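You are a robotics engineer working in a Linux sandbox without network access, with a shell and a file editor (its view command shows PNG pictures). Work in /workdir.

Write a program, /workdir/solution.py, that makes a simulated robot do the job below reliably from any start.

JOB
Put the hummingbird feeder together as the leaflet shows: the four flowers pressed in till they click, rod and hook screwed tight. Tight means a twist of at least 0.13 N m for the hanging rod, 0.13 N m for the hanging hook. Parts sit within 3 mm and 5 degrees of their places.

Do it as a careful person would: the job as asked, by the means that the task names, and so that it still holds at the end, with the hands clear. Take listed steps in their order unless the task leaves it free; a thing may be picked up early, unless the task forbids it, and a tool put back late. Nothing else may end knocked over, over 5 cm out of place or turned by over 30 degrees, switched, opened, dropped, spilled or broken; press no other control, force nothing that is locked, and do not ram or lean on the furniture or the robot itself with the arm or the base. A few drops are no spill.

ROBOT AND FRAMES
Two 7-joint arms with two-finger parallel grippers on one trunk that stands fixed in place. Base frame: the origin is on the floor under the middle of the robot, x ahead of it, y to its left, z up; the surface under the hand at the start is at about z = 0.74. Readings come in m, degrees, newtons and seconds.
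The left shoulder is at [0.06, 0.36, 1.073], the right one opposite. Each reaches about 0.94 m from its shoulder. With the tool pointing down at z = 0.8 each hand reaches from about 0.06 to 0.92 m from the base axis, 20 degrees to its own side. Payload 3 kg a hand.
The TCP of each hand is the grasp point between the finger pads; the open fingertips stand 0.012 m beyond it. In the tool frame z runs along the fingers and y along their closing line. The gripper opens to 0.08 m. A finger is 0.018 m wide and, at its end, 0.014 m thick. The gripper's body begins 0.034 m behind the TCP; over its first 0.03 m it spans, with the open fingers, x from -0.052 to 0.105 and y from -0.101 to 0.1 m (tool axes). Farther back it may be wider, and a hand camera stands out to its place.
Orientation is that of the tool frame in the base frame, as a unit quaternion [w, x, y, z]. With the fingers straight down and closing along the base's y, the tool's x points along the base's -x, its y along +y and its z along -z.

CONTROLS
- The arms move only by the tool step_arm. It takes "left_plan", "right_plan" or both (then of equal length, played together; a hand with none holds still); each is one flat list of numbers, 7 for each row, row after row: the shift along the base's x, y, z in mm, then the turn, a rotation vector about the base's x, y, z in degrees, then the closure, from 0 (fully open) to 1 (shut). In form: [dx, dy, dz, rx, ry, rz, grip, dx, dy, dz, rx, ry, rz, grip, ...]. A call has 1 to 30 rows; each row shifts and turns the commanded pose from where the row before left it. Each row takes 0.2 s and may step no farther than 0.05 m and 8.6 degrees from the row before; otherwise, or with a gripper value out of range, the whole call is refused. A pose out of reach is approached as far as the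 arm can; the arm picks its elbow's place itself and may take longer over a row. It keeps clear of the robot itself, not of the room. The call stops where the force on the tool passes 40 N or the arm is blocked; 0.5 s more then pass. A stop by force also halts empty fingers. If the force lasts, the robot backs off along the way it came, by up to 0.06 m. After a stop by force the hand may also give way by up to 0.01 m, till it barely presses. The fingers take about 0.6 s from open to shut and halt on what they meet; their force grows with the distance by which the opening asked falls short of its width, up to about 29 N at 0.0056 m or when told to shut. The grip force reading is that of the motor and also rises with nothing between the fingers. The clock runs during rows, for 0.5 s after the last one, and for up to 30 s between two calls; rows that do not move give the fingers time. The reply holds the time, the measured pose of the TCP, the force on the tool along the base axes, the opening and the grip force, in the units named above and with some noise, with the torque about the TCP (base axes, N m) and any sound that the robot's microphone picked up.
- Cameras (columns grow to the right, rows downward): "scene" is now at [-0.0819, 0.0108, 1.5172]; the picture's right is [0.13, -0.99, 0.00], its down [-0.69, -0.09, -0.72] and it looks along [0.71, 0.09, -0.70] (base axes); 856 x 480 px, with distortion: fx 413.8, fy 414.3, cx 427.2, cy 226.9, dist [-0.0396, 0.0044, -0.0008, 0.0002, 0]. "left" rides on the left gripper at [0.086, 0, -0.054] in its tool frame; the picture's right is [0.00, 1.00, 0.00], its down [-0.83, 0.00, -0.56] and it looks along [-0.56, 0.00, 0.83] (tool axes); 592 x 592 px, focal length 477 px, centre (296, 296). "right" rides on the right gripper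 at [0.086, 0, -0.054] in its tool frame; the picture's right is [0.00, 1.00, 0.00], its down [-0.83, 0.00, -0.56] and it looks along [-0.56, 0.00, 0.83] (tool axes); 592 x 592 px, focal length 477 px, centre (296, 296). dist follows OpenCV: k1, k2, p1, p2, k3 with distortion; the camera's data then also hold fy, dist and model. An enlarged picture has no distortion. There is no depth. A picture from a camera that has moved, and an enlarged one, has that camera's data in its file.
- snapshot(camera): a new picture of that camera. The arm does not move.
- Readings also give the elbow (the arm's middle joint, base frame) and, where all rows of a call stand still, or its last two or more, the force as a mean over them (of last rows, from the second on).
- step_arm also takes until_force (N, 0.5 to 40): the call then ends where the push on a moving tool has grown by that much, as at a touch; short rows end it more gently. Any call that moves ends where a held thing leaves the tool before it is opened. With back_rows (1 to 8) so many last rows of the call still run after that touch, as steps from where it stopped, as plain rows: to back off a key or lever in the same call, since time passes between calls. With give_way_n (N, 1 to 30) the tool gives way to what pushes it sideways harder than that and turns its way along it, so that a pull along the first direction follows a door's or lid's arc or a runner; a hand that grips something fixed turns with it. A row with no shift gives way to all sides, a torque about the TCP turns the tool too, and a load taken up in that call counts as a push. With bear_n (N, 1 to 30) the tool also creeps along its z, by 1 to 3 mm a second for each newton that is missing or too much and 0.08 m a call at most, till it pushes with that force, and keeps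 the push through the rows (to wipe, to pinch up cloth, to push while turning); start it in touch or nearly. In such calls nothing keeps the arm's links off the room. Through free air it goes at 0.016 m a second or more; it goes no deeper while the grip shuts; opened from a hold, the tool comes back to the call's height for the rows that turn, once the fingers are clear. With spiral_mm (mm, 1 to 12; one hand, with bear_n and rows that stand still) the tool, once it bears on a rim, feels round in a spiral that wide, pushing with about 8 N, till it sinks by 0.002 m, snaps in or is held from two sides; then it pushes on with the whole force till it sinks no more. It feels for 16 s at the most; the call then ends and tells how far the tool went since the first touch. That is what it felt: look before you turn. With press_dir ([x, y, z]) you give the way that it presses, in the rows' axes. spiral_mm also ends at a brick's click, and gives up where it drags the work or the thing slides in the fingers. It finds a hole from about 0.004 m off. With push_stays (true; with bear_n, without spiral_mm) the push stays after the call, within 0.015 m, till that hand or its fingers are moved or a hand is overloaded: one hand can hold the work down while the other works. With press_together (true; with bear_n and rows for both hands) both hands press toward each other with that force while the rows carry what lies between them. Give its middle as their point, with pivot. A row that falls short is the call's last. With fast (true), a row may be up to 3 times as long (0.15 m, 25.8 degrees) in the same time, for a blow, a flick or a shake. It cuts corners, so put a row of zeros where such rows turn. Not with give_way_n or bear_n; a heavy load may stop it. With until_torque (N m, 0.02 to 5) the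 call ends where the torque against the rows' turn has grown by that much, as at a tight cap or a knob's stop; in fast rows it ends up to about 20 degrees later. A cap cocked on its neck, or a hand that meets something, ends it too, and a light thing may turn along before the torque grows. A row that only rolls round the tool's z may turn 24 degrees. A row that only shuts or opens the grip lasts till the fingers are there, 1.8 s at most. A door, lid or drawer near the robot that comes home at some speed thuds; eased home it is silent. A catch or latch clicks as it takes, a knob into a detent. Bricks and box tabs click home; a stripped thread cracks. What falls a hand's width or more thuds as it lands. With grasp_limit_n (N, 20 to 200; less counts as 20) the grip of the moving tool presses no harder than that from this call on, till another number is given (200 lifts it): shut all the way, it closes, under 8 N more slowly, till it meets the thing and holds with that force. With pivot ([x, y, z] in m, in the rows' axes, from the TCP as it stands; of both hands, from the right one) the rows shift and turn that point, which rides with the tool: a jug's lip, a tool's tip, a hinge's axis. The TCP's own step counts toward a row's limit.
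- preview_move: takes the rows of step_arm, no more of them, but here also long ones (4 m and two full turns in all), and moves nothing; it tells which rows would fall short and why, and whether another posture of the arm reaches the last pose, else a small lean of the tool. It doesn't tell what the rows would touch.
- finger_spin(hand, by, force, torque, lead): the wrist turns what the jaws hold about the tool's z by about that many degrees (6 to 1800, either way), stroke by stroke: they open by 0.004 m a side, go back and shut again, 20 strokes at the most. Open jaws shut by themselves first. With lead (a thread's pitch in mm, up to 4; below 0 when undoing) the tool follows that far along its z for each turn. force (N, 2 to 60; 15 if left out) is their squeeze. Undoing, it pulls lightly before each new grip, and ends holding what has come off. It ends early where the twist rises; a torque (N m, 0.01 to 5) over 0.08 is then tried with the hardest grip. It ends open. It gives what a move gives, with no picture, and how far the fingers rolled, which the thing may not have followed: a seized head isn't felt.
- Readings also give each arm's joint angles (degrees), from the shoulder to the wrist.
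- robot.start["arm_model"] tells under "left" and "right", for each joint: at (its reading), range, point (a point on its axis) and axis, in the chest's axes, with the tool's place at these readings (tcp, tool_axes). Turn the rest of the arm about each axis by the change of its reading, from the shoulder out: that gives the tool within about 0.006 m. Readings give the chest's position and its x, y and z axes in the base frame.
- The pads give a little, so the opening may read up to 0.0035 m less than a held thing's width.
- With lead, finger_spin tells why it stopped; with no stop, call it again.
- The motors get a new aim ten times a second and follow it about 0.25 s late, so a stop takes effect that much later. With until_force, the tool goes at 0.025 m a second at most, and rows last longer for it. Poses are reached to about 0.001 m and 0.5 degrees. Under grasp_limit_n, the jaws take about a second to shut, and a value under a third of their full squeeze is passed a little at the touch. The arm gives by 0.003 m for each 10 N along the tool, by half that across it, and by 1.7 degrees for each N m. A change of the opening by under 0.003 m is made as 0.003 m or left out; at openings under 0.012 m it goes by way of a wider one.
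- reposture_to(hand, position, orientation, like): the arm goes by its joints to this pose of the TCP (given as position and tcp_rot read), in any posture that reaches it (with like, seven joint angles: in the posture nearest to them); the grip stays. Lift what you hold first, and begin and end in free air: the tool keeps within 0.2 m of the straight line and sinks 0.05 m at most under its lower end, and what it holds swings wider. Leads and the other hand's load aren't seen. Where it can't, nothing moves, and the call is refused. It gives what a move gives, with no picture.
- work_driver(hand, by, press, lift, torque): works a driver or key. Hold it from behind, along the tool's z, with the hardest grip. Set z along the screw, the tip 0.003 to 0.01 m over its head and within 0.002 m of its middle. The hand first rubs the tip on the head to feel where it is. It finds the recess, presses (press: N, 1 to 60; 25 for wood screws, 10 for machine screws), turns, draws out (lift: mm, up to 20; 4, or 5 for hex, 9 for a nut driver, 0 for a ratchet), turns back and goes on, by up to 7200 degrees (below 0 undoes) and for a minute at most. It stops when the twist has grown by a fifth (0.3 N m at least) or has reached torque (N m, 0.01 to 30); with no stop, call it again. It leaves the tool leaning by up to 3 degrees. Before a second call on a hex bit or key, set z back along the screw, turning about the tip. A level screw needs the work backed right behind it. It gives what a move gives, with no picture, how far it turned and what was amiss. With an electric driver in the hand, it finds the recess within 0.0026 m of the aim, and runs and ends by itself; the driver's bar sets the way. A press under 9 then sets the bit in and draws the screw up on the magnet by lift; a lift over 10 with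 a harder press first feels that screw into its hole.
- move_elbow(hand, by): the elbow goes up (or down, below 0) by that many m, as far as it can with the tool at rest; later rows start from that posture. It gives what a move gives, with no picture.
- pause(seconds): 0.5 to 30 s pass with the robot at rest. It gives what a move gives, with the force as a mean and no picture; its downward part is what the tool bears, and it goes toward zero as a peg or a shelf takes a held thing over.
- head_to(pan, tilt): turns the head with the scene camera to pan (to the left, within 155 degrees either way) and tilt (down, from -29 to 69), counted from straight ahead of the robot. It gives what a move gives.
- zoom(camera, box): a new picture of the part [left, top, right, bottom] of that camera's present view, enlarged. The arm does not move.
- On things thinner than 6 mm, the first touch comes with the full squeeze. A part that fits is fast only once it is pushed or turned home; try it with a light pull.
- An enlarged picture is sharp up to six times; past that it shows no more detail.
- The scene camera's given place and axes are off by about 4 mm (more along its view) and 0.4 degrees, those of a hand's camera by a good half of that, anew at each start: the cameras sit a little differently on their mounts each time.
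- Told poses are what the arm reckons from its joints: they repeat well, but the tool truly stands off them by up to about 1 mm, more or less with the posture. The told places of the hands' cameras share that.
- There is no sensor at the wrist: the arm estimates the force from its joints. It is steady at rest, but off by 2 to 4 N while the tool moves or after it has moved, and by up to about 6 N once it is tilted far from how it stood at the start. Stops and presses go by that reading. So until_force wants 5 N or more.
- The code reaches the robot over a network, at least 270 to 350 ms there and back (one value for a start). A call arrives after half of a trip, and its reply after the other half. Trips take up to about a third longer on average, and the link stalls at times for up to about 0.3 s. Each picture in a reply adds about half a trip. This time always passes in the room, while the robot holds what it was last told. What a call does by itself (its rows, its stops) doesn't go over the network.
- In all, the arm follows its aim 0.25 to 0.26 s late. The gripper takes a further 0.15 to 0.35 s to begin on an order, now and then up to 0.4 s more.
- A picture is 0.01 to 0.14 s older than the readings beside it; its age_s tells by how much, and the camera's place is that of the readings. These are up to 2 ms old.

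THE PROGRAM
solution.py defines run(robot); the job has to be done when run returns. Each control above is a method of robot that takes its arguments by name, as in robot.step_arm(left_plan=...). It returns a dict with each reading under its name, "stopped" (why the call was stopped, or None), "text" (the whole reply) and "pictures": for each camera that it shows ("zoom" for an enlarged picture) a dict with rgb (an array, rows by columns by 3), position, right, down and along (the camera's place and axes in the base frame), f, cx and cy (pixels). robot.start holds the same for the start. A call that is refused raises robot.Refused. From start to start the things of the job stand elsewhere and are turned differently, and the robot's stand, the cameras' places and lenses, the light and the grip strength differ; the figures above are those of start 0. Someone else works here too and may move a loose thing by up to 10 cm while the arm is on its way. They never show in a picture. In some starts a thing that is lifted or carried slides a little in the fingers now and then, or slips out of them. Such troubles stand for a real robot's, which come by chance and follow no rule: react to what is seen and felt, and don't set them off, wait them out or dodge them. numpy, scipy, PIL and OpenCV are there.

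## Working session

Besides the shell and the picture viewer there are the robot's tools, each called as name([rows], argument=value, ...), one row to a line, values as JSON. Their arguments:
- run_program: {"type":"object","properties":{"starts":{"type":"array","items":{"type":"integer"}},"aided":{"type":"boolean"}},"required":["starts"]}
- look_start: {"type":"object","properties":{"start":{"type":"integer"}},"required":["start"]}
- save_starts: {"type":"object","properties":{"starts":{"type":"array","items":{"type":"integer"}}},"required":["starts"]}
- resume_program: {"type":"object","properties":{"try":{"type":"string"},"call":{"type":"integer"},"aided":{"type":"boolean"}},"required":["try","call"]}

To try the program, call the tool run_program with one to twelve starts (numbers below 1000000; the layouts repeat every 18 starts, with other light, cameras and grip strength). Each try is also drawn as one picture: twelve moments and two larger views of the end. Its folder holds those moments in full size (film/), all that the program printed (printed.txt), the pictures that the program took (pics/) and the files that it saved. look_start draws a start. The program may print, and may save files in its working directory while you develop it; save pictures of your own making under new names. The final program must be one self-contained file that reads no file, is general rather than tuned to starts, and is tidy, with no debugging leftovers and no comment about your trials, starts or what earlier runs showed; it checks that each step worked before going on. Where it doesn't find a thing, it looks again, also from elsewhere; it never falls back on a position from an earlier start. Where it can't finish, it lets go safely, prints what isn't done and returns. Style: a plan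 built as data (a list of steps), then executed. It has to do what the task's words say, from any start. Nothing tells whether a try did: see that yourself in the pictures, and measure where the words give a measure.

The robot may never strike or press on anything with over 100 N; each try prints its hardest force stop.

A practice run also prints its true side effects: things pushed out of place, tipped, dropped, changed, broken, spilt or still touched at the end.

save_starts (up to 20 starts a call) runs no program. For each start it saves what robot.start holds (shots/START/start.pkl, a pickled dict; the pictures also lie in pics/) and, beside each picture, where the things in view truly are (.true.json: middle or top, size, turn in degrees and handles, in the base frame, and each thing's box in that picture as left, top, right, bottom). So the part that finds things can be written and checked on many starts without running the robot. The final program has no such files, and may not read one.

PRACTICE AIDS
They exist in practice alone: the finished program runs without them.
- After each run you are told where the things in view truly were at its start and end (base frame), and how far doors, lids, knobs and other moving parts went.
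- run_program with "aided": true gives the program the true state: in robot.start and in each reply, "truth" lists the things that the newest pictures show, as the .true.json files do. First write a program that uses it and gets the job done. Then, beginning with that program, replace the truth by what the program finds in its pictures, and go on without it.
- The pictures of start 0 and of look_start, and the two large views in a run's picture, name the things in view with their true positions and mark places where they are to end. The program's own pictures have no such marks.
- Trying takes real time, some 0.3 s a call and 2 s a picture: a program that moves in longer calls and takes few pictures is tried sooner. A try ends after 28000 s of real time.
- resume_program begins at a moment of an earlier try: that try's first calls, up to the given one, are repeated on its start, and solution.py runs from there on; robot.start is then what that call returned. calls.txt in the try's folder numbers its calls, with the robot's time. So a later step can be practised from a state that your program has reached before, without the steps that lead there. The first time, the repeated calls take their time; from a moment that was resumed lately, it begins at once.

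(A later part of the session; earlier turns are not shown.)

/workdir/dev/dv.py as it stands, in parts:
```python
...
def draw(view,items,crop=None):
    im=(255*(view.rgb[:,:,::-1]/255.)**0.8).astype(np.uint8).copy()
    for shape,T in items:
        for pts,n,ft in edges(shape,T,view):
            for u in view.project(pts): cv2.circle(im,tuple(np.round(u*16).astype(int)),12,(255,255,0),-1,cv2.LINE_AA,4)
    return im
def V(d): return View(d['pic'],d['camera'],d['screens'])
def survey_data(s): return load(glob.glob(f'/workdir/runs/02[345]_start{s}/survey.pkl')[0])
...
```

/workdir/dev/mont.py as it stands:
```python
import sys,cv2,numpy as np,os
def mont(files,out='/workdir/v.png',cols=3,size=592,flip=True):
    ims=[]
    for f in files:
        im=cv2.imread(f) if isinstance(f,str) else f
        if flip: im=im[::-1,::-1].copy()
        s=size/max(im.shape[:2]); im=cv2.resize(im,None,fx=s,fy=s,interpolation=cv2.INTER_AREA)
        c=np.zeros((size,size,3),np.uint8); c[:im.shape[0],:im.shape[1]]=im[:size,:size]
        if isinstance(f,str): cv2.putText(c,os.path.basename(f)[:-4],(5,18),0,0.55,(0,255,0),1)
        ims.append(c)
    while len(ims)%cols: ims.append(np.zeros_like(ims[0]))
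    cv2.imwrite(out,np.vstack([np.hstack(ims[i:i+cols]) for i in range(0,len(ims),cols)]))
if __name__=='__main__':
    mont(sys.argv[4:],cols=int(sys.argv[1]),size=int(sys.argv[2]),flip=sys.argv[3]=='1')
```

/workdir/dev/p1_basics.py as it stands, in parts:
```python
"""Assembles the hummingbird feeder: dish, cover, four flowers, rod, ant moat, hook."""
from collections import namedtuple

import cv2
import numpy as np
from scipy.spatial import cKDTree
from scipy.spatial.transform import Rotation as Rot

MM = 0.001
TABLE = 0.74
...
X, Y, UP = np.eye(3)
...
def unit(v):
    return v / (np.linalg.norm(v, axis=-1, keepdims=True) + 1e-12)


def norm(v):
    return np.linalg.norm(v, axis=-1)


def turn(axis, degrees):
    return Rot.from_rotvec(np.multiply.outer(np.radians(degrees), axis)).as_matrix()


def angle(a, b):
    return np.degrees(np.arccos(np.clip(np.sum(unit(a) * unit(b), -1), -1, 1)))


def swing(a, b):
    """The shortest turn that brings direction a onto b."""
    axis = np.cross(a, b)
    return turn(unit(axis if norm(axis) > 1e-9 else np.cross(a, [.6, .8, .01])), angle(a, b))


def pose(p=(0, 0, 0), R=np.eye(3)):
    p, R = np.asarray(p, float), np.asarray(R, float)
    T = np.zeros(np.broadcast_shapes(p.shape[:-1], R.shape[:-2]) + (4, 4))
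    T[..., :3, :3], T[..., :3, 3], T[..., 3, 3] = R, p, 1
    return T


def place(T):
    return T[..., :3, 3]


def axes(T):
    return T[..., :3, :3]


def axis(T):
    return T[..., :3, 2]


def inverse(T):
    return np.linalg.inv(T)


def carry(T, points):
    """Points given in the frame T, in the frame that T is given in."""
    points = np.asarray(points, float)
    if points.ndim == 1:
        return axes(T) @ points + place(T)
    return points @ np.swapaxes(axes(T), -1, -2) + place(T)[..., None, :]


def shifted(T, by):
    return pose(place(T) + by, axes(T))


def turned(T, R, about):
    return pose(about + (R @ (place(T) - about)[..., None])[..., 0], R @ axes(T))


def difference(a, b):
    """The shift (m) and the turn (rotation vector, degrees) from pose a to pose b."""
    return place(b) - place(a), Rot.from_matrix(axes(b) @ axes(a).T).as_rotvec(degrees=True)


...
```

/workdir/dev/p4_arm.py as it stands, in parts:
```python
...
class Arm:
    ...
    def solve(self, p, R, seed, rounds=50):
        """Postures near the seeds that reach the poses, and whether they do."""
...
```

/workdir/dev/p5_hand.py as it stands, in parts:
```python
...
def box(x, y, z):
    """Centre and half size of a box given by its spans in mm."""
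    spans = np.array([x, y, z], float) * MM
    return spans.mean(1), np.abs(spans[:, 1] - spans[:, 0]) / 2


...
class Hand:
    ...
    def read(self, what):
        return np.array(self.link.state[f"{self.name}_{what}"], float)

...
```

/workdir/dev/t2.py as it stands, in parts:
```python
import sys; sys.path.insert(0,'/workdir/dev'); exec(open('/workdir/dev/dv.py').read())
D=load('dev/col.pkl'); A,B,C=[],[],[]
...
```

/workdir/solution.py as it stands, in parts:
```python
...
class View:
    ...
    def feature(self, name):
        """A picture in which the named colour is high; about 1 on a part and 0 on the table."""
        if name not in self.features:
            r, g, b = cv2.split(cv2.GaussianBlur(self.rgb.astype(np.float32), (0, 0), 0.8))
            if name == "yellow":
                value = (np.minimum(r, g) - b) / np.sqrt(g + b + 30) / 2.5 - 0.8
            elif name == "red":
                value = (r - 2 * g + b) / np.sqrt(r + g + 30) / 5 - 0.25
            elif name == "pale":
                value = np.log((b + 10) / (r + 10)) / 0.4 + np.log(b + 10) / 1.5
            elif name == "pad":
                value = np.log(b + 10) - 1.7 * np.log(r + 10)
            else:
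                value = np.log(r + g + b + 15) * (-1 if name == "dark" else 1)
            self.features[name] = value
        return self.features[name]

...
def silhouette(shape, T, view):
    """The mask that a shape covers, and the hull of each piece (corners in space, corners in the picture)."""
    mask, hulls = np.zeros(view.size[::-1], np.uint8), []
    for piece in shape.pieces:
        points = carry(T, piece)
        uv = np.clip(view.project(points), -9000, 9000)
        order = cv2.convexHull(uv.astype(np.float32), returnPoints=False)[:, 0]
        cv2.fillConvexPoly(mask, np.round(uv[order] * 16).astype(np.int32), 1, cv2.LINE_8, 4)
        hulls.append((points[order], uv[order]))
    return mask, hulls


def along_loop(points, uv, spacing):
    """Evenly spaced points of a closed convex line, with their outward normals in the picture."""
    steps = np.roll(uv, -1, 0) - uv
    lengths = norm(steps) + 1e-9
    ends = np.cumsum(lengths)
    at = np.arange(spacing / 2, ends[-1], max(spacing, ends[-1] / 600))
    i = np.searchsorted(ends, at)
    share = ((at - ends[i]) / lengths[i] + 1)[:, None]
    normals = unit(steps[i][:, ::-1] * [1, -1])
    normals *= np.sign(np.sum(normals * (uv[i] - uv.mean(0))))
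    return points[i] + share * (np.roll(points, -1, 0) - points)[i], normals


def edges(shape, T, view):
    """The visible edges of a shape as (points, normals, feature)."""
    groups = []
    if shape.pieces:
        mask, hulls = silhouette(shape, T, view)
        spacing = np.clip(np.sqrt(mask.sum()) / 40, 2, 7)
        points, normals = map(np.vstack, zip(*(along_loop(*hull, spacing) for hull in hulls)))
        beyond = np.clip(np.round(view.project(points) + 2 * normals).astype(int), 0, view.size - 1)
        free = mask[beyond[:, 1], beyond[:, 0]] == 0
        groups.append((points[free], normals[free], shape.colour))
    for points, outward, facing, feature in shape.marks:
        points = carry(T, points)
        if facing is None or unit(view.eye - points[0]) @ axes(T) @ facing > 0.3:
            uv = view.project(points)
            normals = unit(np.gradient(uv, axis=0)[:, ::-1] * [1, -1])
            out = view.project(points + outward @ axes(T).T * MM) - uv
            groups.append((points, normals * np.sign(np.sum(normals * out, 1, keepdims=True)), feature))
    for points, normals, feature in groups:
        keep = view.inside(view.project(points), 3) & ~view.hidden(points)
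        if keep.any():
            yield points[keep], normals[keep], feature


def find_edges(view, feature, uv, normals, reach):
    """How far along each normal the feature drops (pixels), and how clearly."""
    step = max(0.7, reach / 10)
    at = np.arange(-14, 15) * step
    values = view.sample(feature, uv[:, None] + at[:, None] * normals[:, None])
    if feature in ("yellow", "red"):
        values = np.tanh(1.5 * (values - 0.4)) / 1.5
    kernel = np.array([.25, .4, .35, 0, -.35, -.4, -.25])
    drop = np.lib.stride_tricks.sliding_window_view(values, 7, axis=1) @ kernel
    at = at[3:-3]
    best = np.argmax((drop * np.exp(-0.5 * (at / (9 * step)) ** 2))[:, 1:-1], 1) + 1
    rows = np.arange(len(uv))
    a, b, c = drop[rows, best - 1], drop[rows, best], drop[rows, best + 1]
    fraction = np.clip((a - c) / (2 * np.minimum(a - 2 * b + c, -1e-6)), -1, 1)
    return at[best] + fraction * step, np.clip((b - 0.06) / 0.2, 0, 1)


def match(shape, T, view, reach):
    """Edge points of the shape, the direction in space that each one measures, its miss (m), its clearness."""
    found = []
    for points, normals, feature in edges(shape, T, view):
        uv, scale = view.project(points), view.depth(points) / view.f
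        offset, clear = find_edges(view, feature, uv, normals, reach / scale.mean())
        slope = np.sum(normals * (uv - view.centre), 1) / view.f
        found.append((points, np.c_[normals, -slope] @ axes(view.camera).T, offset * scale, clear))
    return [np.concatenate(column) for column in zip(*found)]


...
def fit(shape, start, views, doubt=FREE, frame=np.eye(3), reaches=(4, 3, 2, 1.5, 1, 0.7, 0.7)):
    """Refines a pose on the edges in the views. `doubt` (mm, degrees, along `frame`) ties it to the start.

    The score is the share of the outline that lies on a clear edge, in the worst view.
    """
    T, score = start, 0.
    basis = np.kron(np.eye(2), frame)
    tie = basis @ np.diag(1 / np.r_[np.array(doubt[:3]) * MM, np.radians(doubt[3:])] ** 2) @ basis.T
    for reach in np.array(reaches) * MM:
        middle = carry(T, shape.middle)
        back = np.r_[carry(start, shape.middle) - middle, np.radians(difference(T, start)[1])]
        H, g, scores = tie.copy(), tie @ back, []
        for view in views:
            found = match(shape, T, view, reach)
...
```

```bash
cd /workdir; python3 - <<'E'
s=open('dev/p1_basics.py').read()
s=s.replace('from collections import namedtuple\n','import copy\nfrom collections import namedtuple\nfrom functools import cached_property\n').replace('from scipy.spatial import cKDTree\n','from scipy import ndimage\nfrom scipy.spatial import ConvexHull\n')
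open('dev/p1_basics.py','w').write(s)
E
cat > dev/p2_shapes.py <<'E'
# ---------------------------------------------------------------- the parts, in mm, each standing on its own z axis

def circle(radius, z, centre=(0, 0), n=32):
    a = np.linspace(0, 2 * np.pi, n, endpoint=False)
    return np.c_[centre[0] + radius * np.cos(a), centre[1] + radius * np.sin(a), np.full(n, float(z))]


def lathe(*profile, centre=(0, 0), n=32):
    """A convex body of revolution from (radius, height) pairs."""
    return np.vstack([circle(r, z, centre, n) for r, z in profile])


def block(x, y, z):
    return np.array([(a, b, c) for a in x for b in y for c in z], float)


def wire(path, radius):
    """Convex pieces of a round wire along a path."""
    path = np.asarray(path, float)
    along = unit(np.gradient(path, axis=0))
    rings = [p + circle(radius, 0, n=10) @ swing(UP, t).T for p, t in zip(path, along)]
    return [np.vstack(pair) for pair in zip(rings, rings[1:])]


def around(points, count):
    return [np.asarray(points, float) @ turn(UP, a).T for a in np.arange(count) * 360 / count]


def hole(radius, z, centre=(0, 0), feature="dark"):
    """The rim of a hole as a mark: points, outward directions, the way they face, feature."""
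    return circle(radius, z, centre, 40), circle(1, 0, n=40), UP, feature


def line(start, end, outward, feature):
    return np.linspace(start, end, 24), np.tile(outward, (24, 1)), None, feature


def skin(piece, density):
    """Points strewn over the surface of a convex piece, `density` to the square metre."""
    faces = piece[ConvexHull(piece).simplices]
    areas = norm(np.cross(faces[:, 1] - faces[:, 0], faces[:, 2] - faces[:, 0])) / 2
    chance = np.random.default_rng(0)
    picked = chance.choice(len(faces), int(areas.sum() * density) + 1, p=areas / areas.sum())
    return np.einsum("nk,nkj->nj", chance.dirichlet((1, 1, 1), len(picked)), faces[picked])


def thinned(points, spacing):
    return points[np.unique(np.round(points / spacing), axis=0, return_index=True)[1]]


class Shape:
    """Convex pieces that make up the outline, plus marks: further edges at which a feature drops.

    `repeat` is the turn about its axis after which it looks the same (0: any).
    """

    def __init__(self, name, colour, repeat, pieces, marks=()):
        self.name, self.colour, self.repeat = name, colour, repeat
        self.pieces = [np.asarray(p, float) * MM for p in pieces]
        self.marks = [(points * MM, *rest) for points, *rest in marks]
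        self.corners = np.vstack(self.pieces or [mark[0] for mark in self.marks])
        self.height = self.corners[:, 2].max()
        self.middle = UP * self.height / 2
        self.radius = norm(self.corners - self.middle).max()

    @cached_property
    def cloud(self):
        return thinned(np.vstack([self.corners, *(skin(piece, 1e6) for piece in self.pieces)]), 2 * MM)


def flower_shape():
    petal = np.vstack([circle(7.8, 12.8, (8.7, 0), 20), circle(2, 9.9, (6, 0), 8)])
    return Shape("flower", "yellow", 60, [lathe((8, 9.6), (8, 21.7), (6.7, 23)),
                                          lathe((3.3, 0), (4.3, 1.5), (4.3, 9.6)), *around(petal, 6)])


def rod_shape():
    return Shape("rod", "yellow", 0, [lathe((11, 0), (11, 2.7), (6.4, 6)), lathe((6.4, 6), (6.4, 14.5), (2.85, 19)),
                                      lathe((2.85, 19), (2.85, 127.8), (2, 129)),
                                      lathe((9.45, 76), (10.45, 77), (10.45, 93), (9.45, 94))])


def hook_shape():
    a = np.radians(np.linspace(-50.6, 172, 11))
    loop = np.c_[15 * np.cos(a), 0 * a, 43 + 15 * np.sin(a)]
    path = [(0, 0, 18), (0, 0, 24.2), *loop, (loop[-1, 0], 0, 40)]
    return Shape("hook", "yellow", 360, [lathe((9.9, 0), (10.9, 1), (10.9, 13.3), (9.9, 14.3), (2.5, 18)), *wire(path, 2)])


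def moat_shape():
    return Shape("moat", "red", 0, [lathe((20, 0), (25, 3), (25, 21), n=48), lathe((6.5, 0), (6.5, 25))])


def cover_shape():
    perch = circle(93, 17, n=48)
    spokes = around(wire([(74, 0, 7.1), (93, 0, 17)], 1.8)[0] @ turn(UP, 45).T, 4)
    return Shape("cover", "red", 90, [lathe((78, 0), (78, 7.5), (14.5, 14), n=64), lathe((14.5, 12), (14.5, 23), (13.5, 24)),
                                      *wire(np.vstack([perch, perch[:1]]), 2.45), *spokes],
                 [hole(4.55, 10.1, centre, "dull") for centre in around((51.9, 0, 0), 4)])


def dish_shape():
    return Shape("dish", "pale", 0, [lathe((55, 0), (71, 14), (74.1, 34), n=64), lathe((6.75, 0), (6.75, 52), (4.75, 54)),
                                     lathe((2.9, 54), (2.9, 64))])


def board_shape():
    rims = [*around(block((-110, 110), (75, 80), (0, 14)), 2), *around(block((105, 110), (-80, 80), (0, 14)), 2)]
    pins = [lathe((2.3, 8), (2.3, top), centre=(x, 32), n=8) for x, top in ((-62, 26), (0, 20), (68, 20))]
    return Shape("board", "wood", 360, [block((-110, 110), (-80, 80), (0, 8)), *rims, block((-100, 100), (-50, -26), (8, 21)), *pins],
                 [hole(4.8, 21, (x, -38)) for x in (-75, -25, 25, 75)])


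def pads_shape(opening):
    marks = []
    for side in (-1, 1):
        def at(x, y, z):
            return x, side * (opening / MM / 2 + y), z
        marks += [line(at(7.5, 2, 10.5), at(7.5, 8, 10.5), UP, "pad"), line(at(-9, 2, -5.1), at(-9, 6, -5.1), -X, "pad"),
                  line(at(8.6, 9.3, -4), at(8.6, 9.3, 8), side * Y, "dark"),
                  line(at(7, 8.25, -5.1), at(-7, 8.25, -5.1), side * Y, "dark")]
    return Shape("pads", None, 360, [], marks)


FLOWER, ROD, HOOK, MOAT = flower_shape(), rod_shape(), hook_shape(), moat_shape()
COVER, DISH, BOARD = cover_shape(), dish_shape(), board_shape()


E
cat > dev/p3_vision.py <<'E'
# ---------------------------------------------------------------- pictures and model fitting

TABLE_HUE = np.array([1.37, 1, 0.75])


class View:
    """A picture, the pose of its camera (right, down, along) and what screens things from it."""

    def __init__(self, picture, camera, screens=(), balance=1.):
        self.camera, self.screens = camera, list(screens)
        self.rgb, self.f = picture["rgb"] * np.float32(balance), picture["f"]
        self.centre = np.array([picture["cx"], picture["cy"]]) - 0.5
        self.size = np.array(self.rgb.shape[1::-1])
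        self.features, self.nearest, self.cell = {}, None, 1

    @property
    def eye(self):
        return place(self.camera)

    def moved(self, shift):
        view = copy.copy(self)
        view.camera = shifted(self.camera, shift)
        return view

    def depth(self, points):
        return (points - self.eye) @ axis(self.camera)

    def project(self, points):
        local = (points - self.eye) @ axes(self.camera)
        return self.centre + self.f * local[..., :2] / np.maximum(local[..., 2:], 0.01)

    def inside(self, uv, margin=2):
        return np.all((uv >= margin) & (uv <= self.size - 1 - margin), -1)

    def among(self, things, colour, point):
        """This view with other things screening it: where they are in front, or anywhere if they have that colour."""
        view = copy.copy(self)
        view.cell = max(2., 2.5 * MM * self.f / max(self.depth(point), 0.03))
        view.nearest = np.full(np.int32(self.size // view.cell + 1), 9., np.float32)
        for thing in things:
            points = thing.cloud
            uv = self.project(points)
            keep = self.inside(uv, 0)
            depth = self.depth(points[keep]) * (thing.shape.colour != colour)
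            np.minimum.at(view.nearest, tuple(np.int32(uv[keep] // view.cell).T), depth)
        return view

    def hidden(self, points, behind=9 * MM):
        """Which points lie outside the picture, behind another thing, or behind a box of a gripper."""
        uv = self.project(points)
        hidden = ~self.inside(uv, 3)
        if self.nearest is not None:
            cells = np.int32(np.clip(uv, 0, self.size - 1) // self.cell)
            hidden |= self.nearest[cells[:, 0], cells[:, 1]] < self.depth(points) - behind
        for frame, half in self.screens:
            hidden |= blocked(self.eye, points, frame, half)
        return hidden

    def feature(self, name):
        """A picture in which the named colour is high; about 1 on a part and 0 on the table."""
        if name not in self.features:
            r, g, b = cv2.split(cv2.GaussianBlur(self.rgb, (0, 0), 1.5 if name == "wood" else 0.8))
            if name == "yellow":
                value = (np.minimum(r, g) - b) / np.sqrt(g + b + 30) / 2.5 - 0.8
            elif name == "red":
                value = (r - 2 * g + b) / np.sqrt(r + g + 30) / 5 - 0.25
            elif name == "wood":
                value = np.minimum(np.log((g + 6) ** 2 / (r + 6) / (b + 6)) / 0.15 + 0.3, 1.3)
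            elif name == "pale":
                value = np.log((b + 10) / (r + 10)) / 0.4 + np.log(b + 10) / 1.5 - 1.6
            elif name == "pad":
                value = np.log(b + 10) - 1.7 * np.log(r + 10)
            elif name == "dull":
                value = -np.log(np.maximum(r - g, 0) + 15)
            else:
                value = -np.log(r + g + b + 15)
            self.features[name] = value
        return self.features[name]

    def sample(self, picture, uv):
        uv = uv.astype(np.float32)
        return cv2.remap(picture, uv[..., 0], uv[..., 1], cv2.INTER_LINEAR, borderMode=cv2.BORDER_REPLICATE)

    def mask(self, colour, grown):
        """Where the picture has that colour, grown by so many pixels."""
        return cv2.dilate(np.uint8(self.feature(colour) > 0.33), disc(grown))


def disc(radius):
    return cv2.getStructuringElement(cv2.MORPH_ELLIPSE, (2 * int(round(radius)) + 1,) * 2)


def blocked(eye, points, frame, half):
    """Which lines of sight pass through a box."""
    start, way = carry(inverse(frame), eye), (points - eye) @ axes(frame)
    way[np.abs(way) < 1e-9] = 1e-9
    a, b = (-half - start) / way, (half - start) / way
    enter, leave = np.minimum(a, b).max(1), np.maximum(a, b).min(1)
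    return (enter < leave) & (enter > 0) & (enter < 1)


def silhouette(shape, T, view):
    """The mask that a shape covers, and the hull of each piece (corners in space, corners in the picture)."""
    mask, hulls = np.zeros(view.size[::-1], np.uint8), []
    for piece in shape.pieces:
        points = carry(T, piece)
        uv = np.clip(view.project(points), -9000, 9000)
        order = cv2.convexHull(uv.astype(np.float32), returnPoints=False)[:, 0]
        cv2.fillConvexPoly(mask, np.round(uv[order] * 16).astype(np.int32), 1, cv2.LINE_8, 4)
        hulls.append((points[order], uv[order]))
    return mask, hulls


def along_loop(points, uv, spacing):
    """Evenly spaced points of a closed convex line, with their outward normals in the picture."""
    steps = np.roll(uv, -1, 0) - uv
    lengths = norm(steps) + 1e-9
    ends = np.cumsum(lengths)
    at = np.arange(spacing / 2, ends[-1], max(spacing, ends[-1] / 600))
    i = np.searchsorted(ends, at)
    share = ((at - ends[i]) / lengths[i] + 1)[:, None]
    normals = unit(steps[i][:, ::-1] * [1, -1])
    normals *= np.sign(np.sum(normals * (uv[i] - uv.mean(0))))
    return points[i] + share * (np.roll(points, -1, 0) - points)[i], normals


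def edges(shape, T, view):
    """The visible edges of a shape as (points, normals, feature)."""
    groups = []
    if shape.pieces:
        mask, hulls = silhouette(shape, T, view)
        spacing = np.clip(np.sqrt(mask.sum()) / 40, 2, 7)
        points, normals = map(np.vstack, zip(*(along_loop(*hull, spacing) for hull in hulls)))
        beyond = np.clip(np.round(view.project(points) + 2 * normals).astype(int), 0, view.size - 1)
        free = mask[beyond[:, 1], beyond[:, 0]] == 0
        groups.append((points[free], normals[free], shape.colour))
    for points, outward, facing, feature in shape.marks:
        points = carry(T, points)
        if facing is None or unit(view.eye - points[0]) @ axes(T) @ facing > 0.3:
            uv = view.project(points)
            normals = unit(np.gradient(uv, axis=0)[:, ::-1] * [1, -1])
            out = view.project(points + outward @ axes(T).T * MM) - uv
            groups.append((points, normals * np.sign(np.sum(normals * out, 1, keepdims=True)), feature))
    for points, normals, feature in groups:
        keep = ~view.hidden(points)
        if keep.any():
            yield points[keep], normals[keep], feature


def find_edges(view, feature, uv, normals, reach):
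    """How far along each normal the feature drops (pixels), and how clearly."""
    step = max(0.7, reach / 10)
    at = np.arange(-14, 15) * step
    values = view.sample(view.feature(feature), uv[:, None] + at[:, None] * normals[:, None])
    if feature in ("yellow", "red"):
        values = np.tanh(1.5 * (values - 0.4)) / 1.5
    kernel = np.array([.25, .4, .35, 0, -.35, -.4, -.25])
    drop = np.lib.stride_tricks.sliding_window_view(values, 7, axis=1) @ kernel
    at = at[3:-3]
    best = np.argmax((drop * np.exp(-0.5 * (at / (9 * step)) ** 2))[:, 1:-1], 1) + 1
    rows = np.arange(len(uv))
    a, b, c = drop[rows, best - 1], drop[rows, best], drop[rows, best + 1]
    fraction = np.clip((a - c) / (2 * np.minimum(a - 2 * b + c, -1e-6)), -1, 1)
    return at[best] + fraction * step, np.clip((b - 0.06) / 0.2, 0, 1)


def match(shape, T, view, reach):
    """Edge points of the shape, the direction in space that each one measures, its miss (m), its clearness."""
    found = []
    for points, normals, feature in edges(shape, T, view):
        uv, scale = view.project(points), view.depth(points) / view.f
        offset, clear = find_edges(view, feature, uv, normals, reach / scale.mean())
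        slope = np.sum(normals * (uv - view.centre), 1) / view.f
        found.append((points, np.c_[normals, -slope] @ axes(view.camera).T, offset * scale, clear))
    return [np.concatenate(column) for column in zip(*found)]


Fit = namedtuple("Fit", "pose score views")
FREE = (10, 10, 10, 30, 30, 30)
STANDING = (10, 10, 0.1, 0.1, 0.1, 30)
FINE = (4, 3, 2, 1.5, 1, 0.7, 0.7)


def fit(shape, start, views, doubt=FREE, frame=np.eye(3), reaches=FINE, slack=1.):
    """Refines a pose on the edges in the views. `doubt` (mm, degrees, along `frame`) ties it to the start.

    Each camera may be off by `slack` (mm); the views come back with that taken out.
    The score is the share of the visible outline that lies on a clear edge.
    """
    T, score, n = start, 0., len(views)
    basis = np.kron(np.eye(2), frame)
    tie = np.diag(np.r_[np.zeros(6), np.repeat(1 / (np.broadcast_to(slack, n) * MM + 1e-6) ** 2, 2)])
    tie[:6, :6] = basis @ np.diag(1 / np.r_[np.array(doubt[:3]) * MM, np.radians(doubt[3:])] ** 2) @ basis.T
    views, offsets = list(views), np.zeros(2 * n)
    for reach in np.array(reaches) * MM:
        middle = carry(T, shape.middle)
        back = np.r_[carry(start, shape.middle) - middle, np.radians(difference(T, start)[1]), -offsets]
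        H, g, scores = tie.copy(), tie @ back, []
        for i, view in enumerate(views):
            found = match(shape, T, view, reach)
            if not found or len(found[0]) < 20:
                continue
            points, way, miss, clear = found
            pixel = view.depth(middle) / view.f
            weight = clear / (1 + (miss / max(0.35 * reach, pixel)) ** 2) ** 2
            weight *= 40 / max(len(miss), 80) / max(0.15 * MM, 0.15 * reach, pixel) ** 2
            J = np.c_[way, np.cross(points - middle, way), np.zeros((len(way), 2 * n))]
            J[:, 6 + 2 * i:8 + 2 * i] = -way @ axes(view.camera)[:, :2]
            H += J.T @ (J * weight[:, None])
            g += J.T @ (miss * weight)
            scores.append(np.mean(clear * (np.abs(miss) < max(0.5 * MM, 1.3 * pixel))))
        if not scores:
            return Fit(T, 0., views)
        step = np.linalg.solve(H, g)
        T = shifted(turned(T, Rot.from_rotvec(step[3:6]).as_matrix(), middle), step[:3])
        views = [view.moved(axes(view.camera)[:, :2] @ by) for view, by in zip(views, step[6:].reshape(n, 2))]
        offsets, score = offsets + step[6:], float(np.mean(scores))
    return Fit(T, score, views)


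def best_fit(shape, starts, views, *how, **options):
    return max((fit(shape, start, views, *how, **options) for start in starts), key=lambda found: found.score)


# ---------------------------------------------------------------- finding parts whose place is not known

def grid(*spans):
    return np.stack(np.meshgrid(*spans, indexing="ij"), -1)


def flat_guesses(shape, views, centre):
    """Poses of a big part that stands on the table, from where its outline parts its colour from the rest."""
    step, plate = 3 * MM, shape.pieces[0]
    level = TABLE + plate[np.argmax(norm(plate[:, :2]) + 0.01 * plate[:, 2]), 2]
    spots = grid(np.arange(0.38, 1.05, step), centre[1] + np.arange(-0.42, 0.42, step), [level])[:, :, 0]
    picture = np.zeros(spots.shape[:2], np.float32)
    for view in views:
        values = view.sample(view.feature(shape.colour), view.project(spots))
        seen = ~view.hidden(spots.reshape(-1, 3)).reshape(values.shape)
        picture += seen * np.clip(values - np.median(values[seen]), 0, 1)
    best = (-np.inf, None, None)
    for yaw in np.arange(0, 180 if shape is BOARD else 1, 3):
        outline = cv2.convexHull(np.int32(np.round((plate @ turn(UP, yaw).T)[:, 1::-1] / step) + 55))
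        mask = cv2.fillConvexPoly(np.zeros((111, 111), np.float32), outline, 1)
        inner, outer = mask - cv2.erode(mask, disc(6)), cv2.dilate(mask, disc(4)) - mask
        response = cv2.filter2D(picture, -1, inner / inner.sum() - outer / outer.sum(), borderType=cv2.BORDER_CONSTANT)
        if response.max() > best[0]:
            best = response.max(), spots.reshape(-1, 3)[np.argmax(response)], yaw
    spins = {BOARD: (0, 180), COVER: range(0, 90, 10)}.get(shape, (0,))
    return [pose([*best[1][:2], TABLE], turn(UP, best[2] + spin)) for spin in spins]


def lumps(colour, views, centre, known):
    """Point sets in space that have the colour in all views and belong to no known thing; tall or big ones first."""
    spots = grid(np.arange(0.44, 0.97, 4 * MM), centre[1] + np.arange(-0.36, 0.36, 4 * MM), np.arange(TABLE + 2 * MM, 0.89, 4 * MM))
    full = np.ones(spots.shape[:3], bool)
    for view in views:
        mask = view.mask(colour, 2)
        for thing in known:
            if thing.shape.colour == colour:
                mask &= 1 - cv2.dilate(silhouette(thing.shape, thing.pose, view)[0], disc(5))
        uv = np.int32(np.clip(view.project(spots[full]) + 0.5, 0, view.size - 1))
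        full[full] = (mask[uv[:, 1], uv[:, 0]] > 0) & view.inside(uv)
    labels = ndimage.label(full, np.ones((3, 3, 3)))[0]
    found = [spots[box][labels[box] == i + 1] for i, box in enumerate(ndimage.find_objects(labels))]
    found = [p for p in found if len(p) > 40 and p[:, 2].min() < TABLE + 0.07 and np.ptp(p, axis=0).max() < 0.19]
    return sorted(found, key=lambda p: (np.ptp(p[:, 2]) < 0.1, p[:, 2].min() > TABLE + 0.02, -len(p)))


def orientations(shape):
    """Orientations that cover all the ways in which a shape may lie."""
    count = 1200 if shape is ROD else 400
    z = np.linspace(1, -1, count)
    ways = turn(UP, np.arange(count) * 137.508) @ turn(Y, np.degrees(np.arccos(z)))
    return (ways[:, None] @ turn(UP, np.arange(0, max(shape.repeat, 1), 30))).reshape(-1, 3, 3)


def loose_guesses(shape, views, point, play=0.0225, count=8):
    """The poses near a point in which the shape covers most of its colour and least else, and by how much."""
    cell, turns = 2.5 * MM, orientations(shape)
    half, slide = int(shape.radius / cell) + 1, int(play / cell)
    side, span = 2 * half + 1, np.arange(-half - slide, half + slide + 1) * cell
    points = thinned(shape.cloud - shape.middle, 2.2 * MM).astype(np.float32) / cell
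    merit, frames, shifts = np.zeros(len(turns)), [], []
    for view in views:
        frame = (swing(axis(view.camera), point - view.eye) @ axes(view.camera))[:, :2]
        spots = point + grid(span, span) @ frame.T
        scale = view.f / view.depth(point)
        mask = cv2.blur(np.float32(view.mask(shape.colour, 1.1 * MM * scale)), (max(1, int(cell * scale)),) * 2)
        evidence = 1.7 * view.sample(mask, view.project(spots)) - 0.7
        evidence[view.hidden(spots.reshape(-1, 3), 0.03).reshape(evidence.shape)] = 0
        windows = np.lib.stride_tricks.sliding_window_view(evidence, (side, side)).reshape(-1, side * side)
        cells = np.int32(points @ np.float32(np.swapaxes(turns, 1, 2) @ frame) + half + 0.5)
        covered = np.zeros((len(turns), side * side), np.float32)
        np.put_along_axis(covered, cells[..., 0] * side + cells[..., 1], 1, 1)
        merits = covered @ windows.T
        merit += merits.max(1)
        frames.append(frame.T)
        shifts.append((np.c_[np.divmod(merits.argmax(1), 2 * slide + 1)] - slide) * cell)
    frames, shifts = np.vstack(frames), np.hstack(shifts)
    offsets = shifts @ np.linalg.pinv(frames).T
    merit *= np.exp(-(norm(offsets @ frames.T - shifts) / (15 * MM)) ** 2)
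    picked = []
    for i in np.argsort(-merit)[:300]:
        if len(picked) < count and all(angle(turns[i][:, 2], turns[j][:, 2]) > 15 or shape.repeat
                                       and angle(turns[i][:, 0], turns[j][:, 0]) > 20 for j in picked):
            picked.append(i)
    return merit.max(), [pose(point + offsets[i] - turns[i] @ shape.middle, turns[i]) for i in picked]


def recognise(shapes, views, point):
    """Which of the shapes lies near the point, and its fit."""
    guesses = {shape: loose_guesses(shape, views, point) for shape in shapes}
    shape = max(guesses, key=lambda s: guesses[s][0])
    rough = [fit(shape, T, views, reaches=(5, 4, 3, 2, 1.5, 1)) for T in guesses[shape][1]]
    starts = [found.pose for found in sorted(rough, key=lambda found: -found.score)[:2]]
    if shape is FLOWER:
        starts = [T @ pose(R=turn(UP, spin)) for T in starts for spin in (0, 30)]
    return shape, best_fit(shape, starts, views)


class Thing:
    def __init__(self, shape, T):
        self.shape, self.pose = shape, T

    @property
    def cloud(self):
        return carry(self.pose, self.shape.cloud)

    @property
    def middle(self):
        return carry(self.pose, self.shape.middle)


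E
python3 - <<'E'
s=open('/workdir/dev/dv.py').read()
s=s.replace("def V(d): return View(d['pic'],d['camera'],d['screens'])","def V(d,b=1.): return View(d['pic'],d['camera'],d['screens'],b)\ndef bal(d):\n    im=cv2.blur(d['pic']['rgb'][:400].astype(np.float32),(5,5))+1; return TABLE_HUE/np.median((im/im[...,1:2]).reshape(-1,3),0)")
s=s.replace("(255*(view.rgb[:,:,::-1]/255.)**0.8)","(255*(np.clip(view.rgb[:,:,::-1],0,255)/255.)**0.8)")
open('/workdir/dev/dv.py','w').write(s)
E
cat > dev/t.py <<'E'
import sys,time; exec(open('/workdir/dev/dv.py').read())
ims=[]
for s in range(18):
    SS=survey_data(s); B=[bal(w) for w in SS[0]['wide']]; tt=[t for S in SS for t in S['truth'].values()]; t0=time.time(); line_=f'{s:2d}'
    for shape,k in ((BOARD,0),(DISH,1),(COVER,1),(COVER,0),(BOARD,1)):
        W=[V(w,b) for w,b in zip(SS[k]['wide'],B)]
        G=flat_guesses(shape,W,SS[k]['centre']); f=best_fit(shape,G,W,STANDING,reaches=(10,7,5,3,2,1.5,1.5),slack=1.5)
        t=[t for t in tt if shape.name in t['name']]
        if t: t=t[0]; yaw=np.degrees(np.arctan2(f.pose[1,0],f.pose[0,0])); rep=shape.repeat or 1e-3
        line_+=f" | {shape.name} {f.score:.2f} "+(f"{np.round((place(f.pose)[:2]-t['centre'][:2])/MM,1)} {(yaw-t['yaw']+rep/2)%rep-rep/2:.1f}" if t and f.score>.25 else '')
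    print(line_,round(time.time()-t0,1))
E
python3 dev/t.py
```

```text
 0 | board 0.57 [-1.1 -1.4] 0.1 | dish 0.71 [-0.8 -0.9] 0.0 | cover 0.73 [-0.  0.] 1.2 | cover 0.09  | board 0.11  2.9
 1 | board 0.60 [-2.8  0.2] -0.4 | dish 0.88 [-1.8  0.4] -0.0 | cover 0.92 [-0.6  0.1] -0.1 | cover 0.11  | board 0.14  2.9
 2 | board 0.49 [-0.8  0.6] 0.1 | dish 0.96 [-1.9  0.6] -0.0 | cover 0.86 [-0.7 -0. ] 1.0 | cover 0.03  | board 0.59 [-0.4  2.7] 0.2 2.9
 3 | board 0.63 [-2.   0.9] 0.5 | dish 0.79 [ 0.4 -0.5] -0.0 | cover 0.81 [ 0.2 -0.5] -0.9 | cover 0.10  | board 0.11  2.8
 4 | board 0.66 [-1.9  0.1] 0.3 | dish 0.79 [-1.2 -0. ] 0.0 | cover 0.79 [-0.5 -0. ] -0.3 | cover 0.10  | board 0.13  2.9
 5 | board 0.63 [-1.2 -0.8] -0.0 | dish 0.93 [-0.2 -1.2] 0.0 | cover 0.92 [ 1. -1.] -0.7 | cover 0.10  | board 0.10  2.9
 6 | board 0.71 [-1.3 -0.3] 0.1 | dish 0.79 [-0.  -1.5] 0.0 | cover 0.85 [-0.1 -0.3] -0.7 | cover 0.09  | board 0.29 [185.7 644.1] -94.7 2.6
 7 | board 0.47 [ 0.6 -1.6] -0.2 | dish 0.78 [ 0.3 -1.9] -0.0 | cover 0.84 [ 1.4 -0.1] -0.3 | cover 0.03  | board 0.14  2.8
 8 | board 0.58 [-1.   0.7] -0.1 | dish 0.93 [-0.1  0.3] 0.0 | cover 0.88 [0.8 0.6] -0.4 | cover 0.11  | board 0.09  2.6
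 9 | board 0.64 [-1.3 -0. ] 0.1 | dish 0.84 [-1.2 -0.9] -0.0 | cover 0.87 [-0.4  0.2] 0.0 | cover 0.03  | board 0.13  2.7
10 | board 0.58 [-0.3 -0.6] -0.1 | dish 0.80 [-0.8 -0.1] -0.0 | cover 0.85 [ 0.3 -0.7] 0.2 | cover 0.08  | board 0.10  2.8
11 | board 0.62 [-0.5  0.3] -0.2 | dish 0.83 [-0.7 -0.1] 0.0 | cover 0.86 [-0.  -0.1] -1.1 | cover 0.10  | board 0.77 [-0.1  0.4] -0.0 2.9
12 | board 0.61 [0.5 1. ] -0.2 | dish 0.96 [-1.1  0.3] -0.0 | cover 0.85 [0.8 0.1] 0.4 | cover 0.04  | board 0.66 [-0.   2.1] 0.1 2.8
13 | board 0.56 [-1.6  0.3] -0.2 | dish 0.87 [-1.4 -0. ] 0.0 | cover 0.80 [-0.6  0.1] 1.1 | cover 0.04  | board 0.13  2.9
14 | board 0.61 [1.  1.5] 0.3 | dish 0.91 [1.2 2. ] -0.0 | cover 0.88 [0.4 1.2] 0.7 | cover 0.05  | board 0.70 [1.5 3.1] -0.2 3.0
15 | board 0.58 [-0.8  0.8] -0.2 | dish 0.88 [-0.6  0.7] -0.0 | cover 0.86 [0.3 0.5] -0.4 | cover 0.05  | board 0.73 [0.1 2.2] 0.0 3.0
16 | board 0.67 [ 0.3 -0.8] 0.1 | dish 0.80 [ 1.5 -1.3] -0.0 | cover 0.88 [ 1.8 -1. ] 1.1 | cover 0.04  | board 0.11  2.8
17 | board 0.59 [-0.4 -1.1] 0.2 | dish 0.81 [ 0.3 -1.6] 0.0 | cover 0.88 [ 1.  -1.5] 0.0 | cover 0.12  | board 0.19  2.9
```

```bash
cd /workdir; cat > dev/t.py <<'E'
import sys,time; exec(open('/workdir/dev/dv.py').read())
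WORLD={}
for s in map(int,sys.argv[2:]):
    SS=survey_data(s); B=[bal(w) for w in SS[0]['wide']]; t0=time.time(); line_=f'{s:2d}'; known=[]
    for shape,k in ((BOARD,0),(DISH,1),(COVER,1)):
        W=[V(w,b) for w,b in zip(SS[k]['wide'],B)]
        known.append(Thing(shape,best_fit(shape,flat_guesses(shape,W,SS[k]['centre']),W,STANDING,reaches=(10,7,5,3,2,1.5,1.5),slack=1.5).pose))
    S=SS[0]; W=[V(w,b) for w,b in zip(S['wide'],B)]; tried=[]; ims=[]
    want=[FLOWER]*4+[ROD,HOOK,MOAT]
    for colour in ('yellow','red'):
        while any(w.colour==colour for w in want):
            L=[p for p in lumps(colour,W,S['centre'],known) if all(norm(p.mean(0)-q)>.02 for q in tried)]
            if not L: break
            p=(L[0].min(0)+L[0].max(0))/2; tried.append(L[0].mean(0))
            t,zz=min(S['zooms'],key=lambda z:norm(z[0]['centre']-p)); d=norm(t['centre']-p)
            Z=[V(z,b) for z,b in zip(zz,B)] if d<.035 else W
            Z=[z.among(known,colour,p) for z in Z]
            shape,f=recognise({w for w in want if w.colour==colour},Z,p)
            c=carry(f.pose,shape.cloud); ok=f.score>.4
            err=((c.min(0)+c.max(0))/2-t['centre'])/MM
            good=shape.name in t['name'] and d<.035 and abs(angle(axis(f.pose),UP)-t['tilt'])<6
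            line_+=f" | {shape.name[:4]} {f.score:.2f}"+('' if good else f" BAD d{d/MM:.0f} n{len(L[0])} {t['name'][-6:]} {angle(axis(f.pose),UP):.0f}/{t['tilt']}")
            if ok: known.append(Thing(shape,f.pose)); want.remove(shape)
            if not good or f.score<.6: ims+=[draw(v,[(shape,f.pose)]) for v in f.views]
    print(line_,'MISSING',[w.name for w in want],round(time.time()-t0),flush=True)
    pickle.dump(([(k.shape.name,k.pose) for k in known],ims),open(f'dev/world{s}.pkl','wb'))
E
export OMP_NUM_THREADS=1 OPENBLAS_NUM_THREADS=1; python3 dev/t.py a 0 1 2 3 4 5 6 7 8 > /tmp/a.txt 2>&1 & python3 dev/t.py b 9 10 11 12 13 14 15 16 17 > /tmp/b.txt 2>&1; wait; cat /tmp/a.txt /tmp/b.txt
```

```text
 0 | rod 0.91 | hook 0.81 | flow 0.73 | flow 1.00 | flow 0.63 | flow 0.83 | moat 0.88 MISSING [] 5
 1 | rod 0.92 | hook 0.19 BAD d28 n728 flower 93/0 | flow 0.99 | flow 0.93 | hook 0.93 | flow 0.41 BAD d11 n275 flower 7/42 | flow 0.21 BAD d193 n88 t moat 135/0 | flow 0.36 BAD d196 n74 t moat 107/0 | flow 0.42 BAD d235 n55 t moat 106/0 | moat 0.45 BAD d179 n2144 t moat 67/0 MISSING [] 7
 2 | rod 0.92 | flow 0.98 | hook 0.86 | flow 1.00 | flow 0.85 | flow 0.93 | moat 0.85 MISSING [] 5
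 3 | rod 0.90 | flow 0.95 BAD d12 n426 flower 2/180 | flow 1.00 | flow 0.97 | hook 0.91 | flow 1.00 | moat 0.45 BAD d165 n2898 ng rod 70/0 MISSING [] 5
 4 | rod 0.94 | flow 0.90 | flow 1.00 BAD d11 n464 flower 179/0 | flow 0.97 | flow 0.97 | hook 0.96 | moat 0.87 BAD d22 n1723 t moat 178/0 MISSING [] 5
 5 | rod 0.98 | flow 1.00 | flow 0.98 | flow 0.94 BAD d11 n398 flower 179/0 | hook 0.20 BAD d5 n313 flower 90/42 | hook 0.90 | flow 0.41 BAD d134 n80 t moat 88/0 | moat 0.84 BAD d20 n1347 t moat 178/0 MISSING [] 5
 6 | rod 0.93 | flow 0.97 BAD d13 n486 flower 2/180 | flow 0.99 | hook 0.96 | flow 0.95 | flow 0.78 | moat 0.81 BAD d18 n1782 t moat 178/0 MISSING [] 5
 7 | rod 0.96 | flow 0.96 | flow 0.99 | flow 0.96 BAD d13 n505 flower 178/0 | flow 0.91 | hook 0.85 | moat 0.88 MISSING [] 5
 8 | rod 0.95 | flow 1.00 | flow 1.00 BAD d11 n411 flower 179/0 | flow 0.96 | flow 0.90 | hook 0.80 | moat 0.82 BAD d16 n1754 t moat 178/0 MISSING [] 5
 9 | rod 0.94 | hook 0.19 BAD d21 n497 flower 76/42 | flow 1.00 BAD d11 n447 flower 179/0 | flow 1.00 | flow 0.94 | hook 0.79 | moat 0.85 BAD d22 n1733 t moat 179/0 MISSING ['flower'] 5
10 | rod 0.98 | flow 1.00 | flow 1.00 | flow 0.93 | flow 0.89 | hook 0.80 | moat 0.45 BAD d167 n2377 t moat 36/0 MISSING [] 5
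11 | rod 0.95 | flow 1.00 BAD d7 n563 flower 178/0 | flow 0.99 | flow 1.00 | flow 0.99 | hook 0.89 | moat 0.84 MISSING [] 5
12 | rod 0.97 | flow 1.00 | flow 1.00 | flow 1.00 | flow 0.90 | hook 0.76 | moat 0.80 BAD d24 n1786 t moat 178/0 MISSING [] 6
13 | rod 0.91 | flow 1.00 | flow 1.00 | flow 1.00 BAD d13 n494 flower 179/0 | flow 1.00 | hook 0.73 | moat 0.78 BAD d18 n1790 t moat 177/0 MISSING [] 5
14 | rod 0.95 | flow 1.00 | flow 0.99 | flow 1.00 | flow 0.86 | hook 0.93 | moat 0.79 MISSING [] 5
15 | rod 0.92 | flow 1.00 | flow 0.96 | flow 0.99 | flow 1.00 BAD d11 n427 flower 179/0 | hook 0.91 | moat 0.81 MISSING [] 5
16 | rod 0.93 | flow 1.00 BAD d9 n551 flower 179/0 | flow 1.00 | flow 1.00 BAD d11 n415 flower 179/0 | flow 1.00 BAD d11 n403 flower 1/180 | hook 0.83 | moat 0.78 BAD d18 n1784 t moat 178/0 MISSING [] 5
17 | rod 0.91 | flow 1.00 | flow 1.00 | flow 0.91 BAD d11 n487 flower 178/0 | flow 1.00 | hook 0.94 | moat 0.81 MISSING [] 5
```

```bash
cd /workdir; cat > dev/t2.py <<'E'
exec(open('/workdir/dev/dv.py').read())
ims=[]
for s in (3,4,6,8,16,17):
    for t,zz in survey_data(s)[0]['zooms']:
        if 'flower' in t['name'] and t['tilt'] in (0,180) and len(ims)<24:
            for z in zz: ims.append(z['pic']['rgb'][150:450,150:450,::-1].copy()); 
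for s in (3,4,6,8):
    for t,zz in survey_data(s)[0]['zooms']:
        if 'moat' in t['name']: ims+=[z['pic']['rgb'][100:500,100:500,::-1].copy() for z in zz]
mont(ims,cols=8,size=210,flip=True)
E
python3 dev/t2.py
```

```text
(no output)
```

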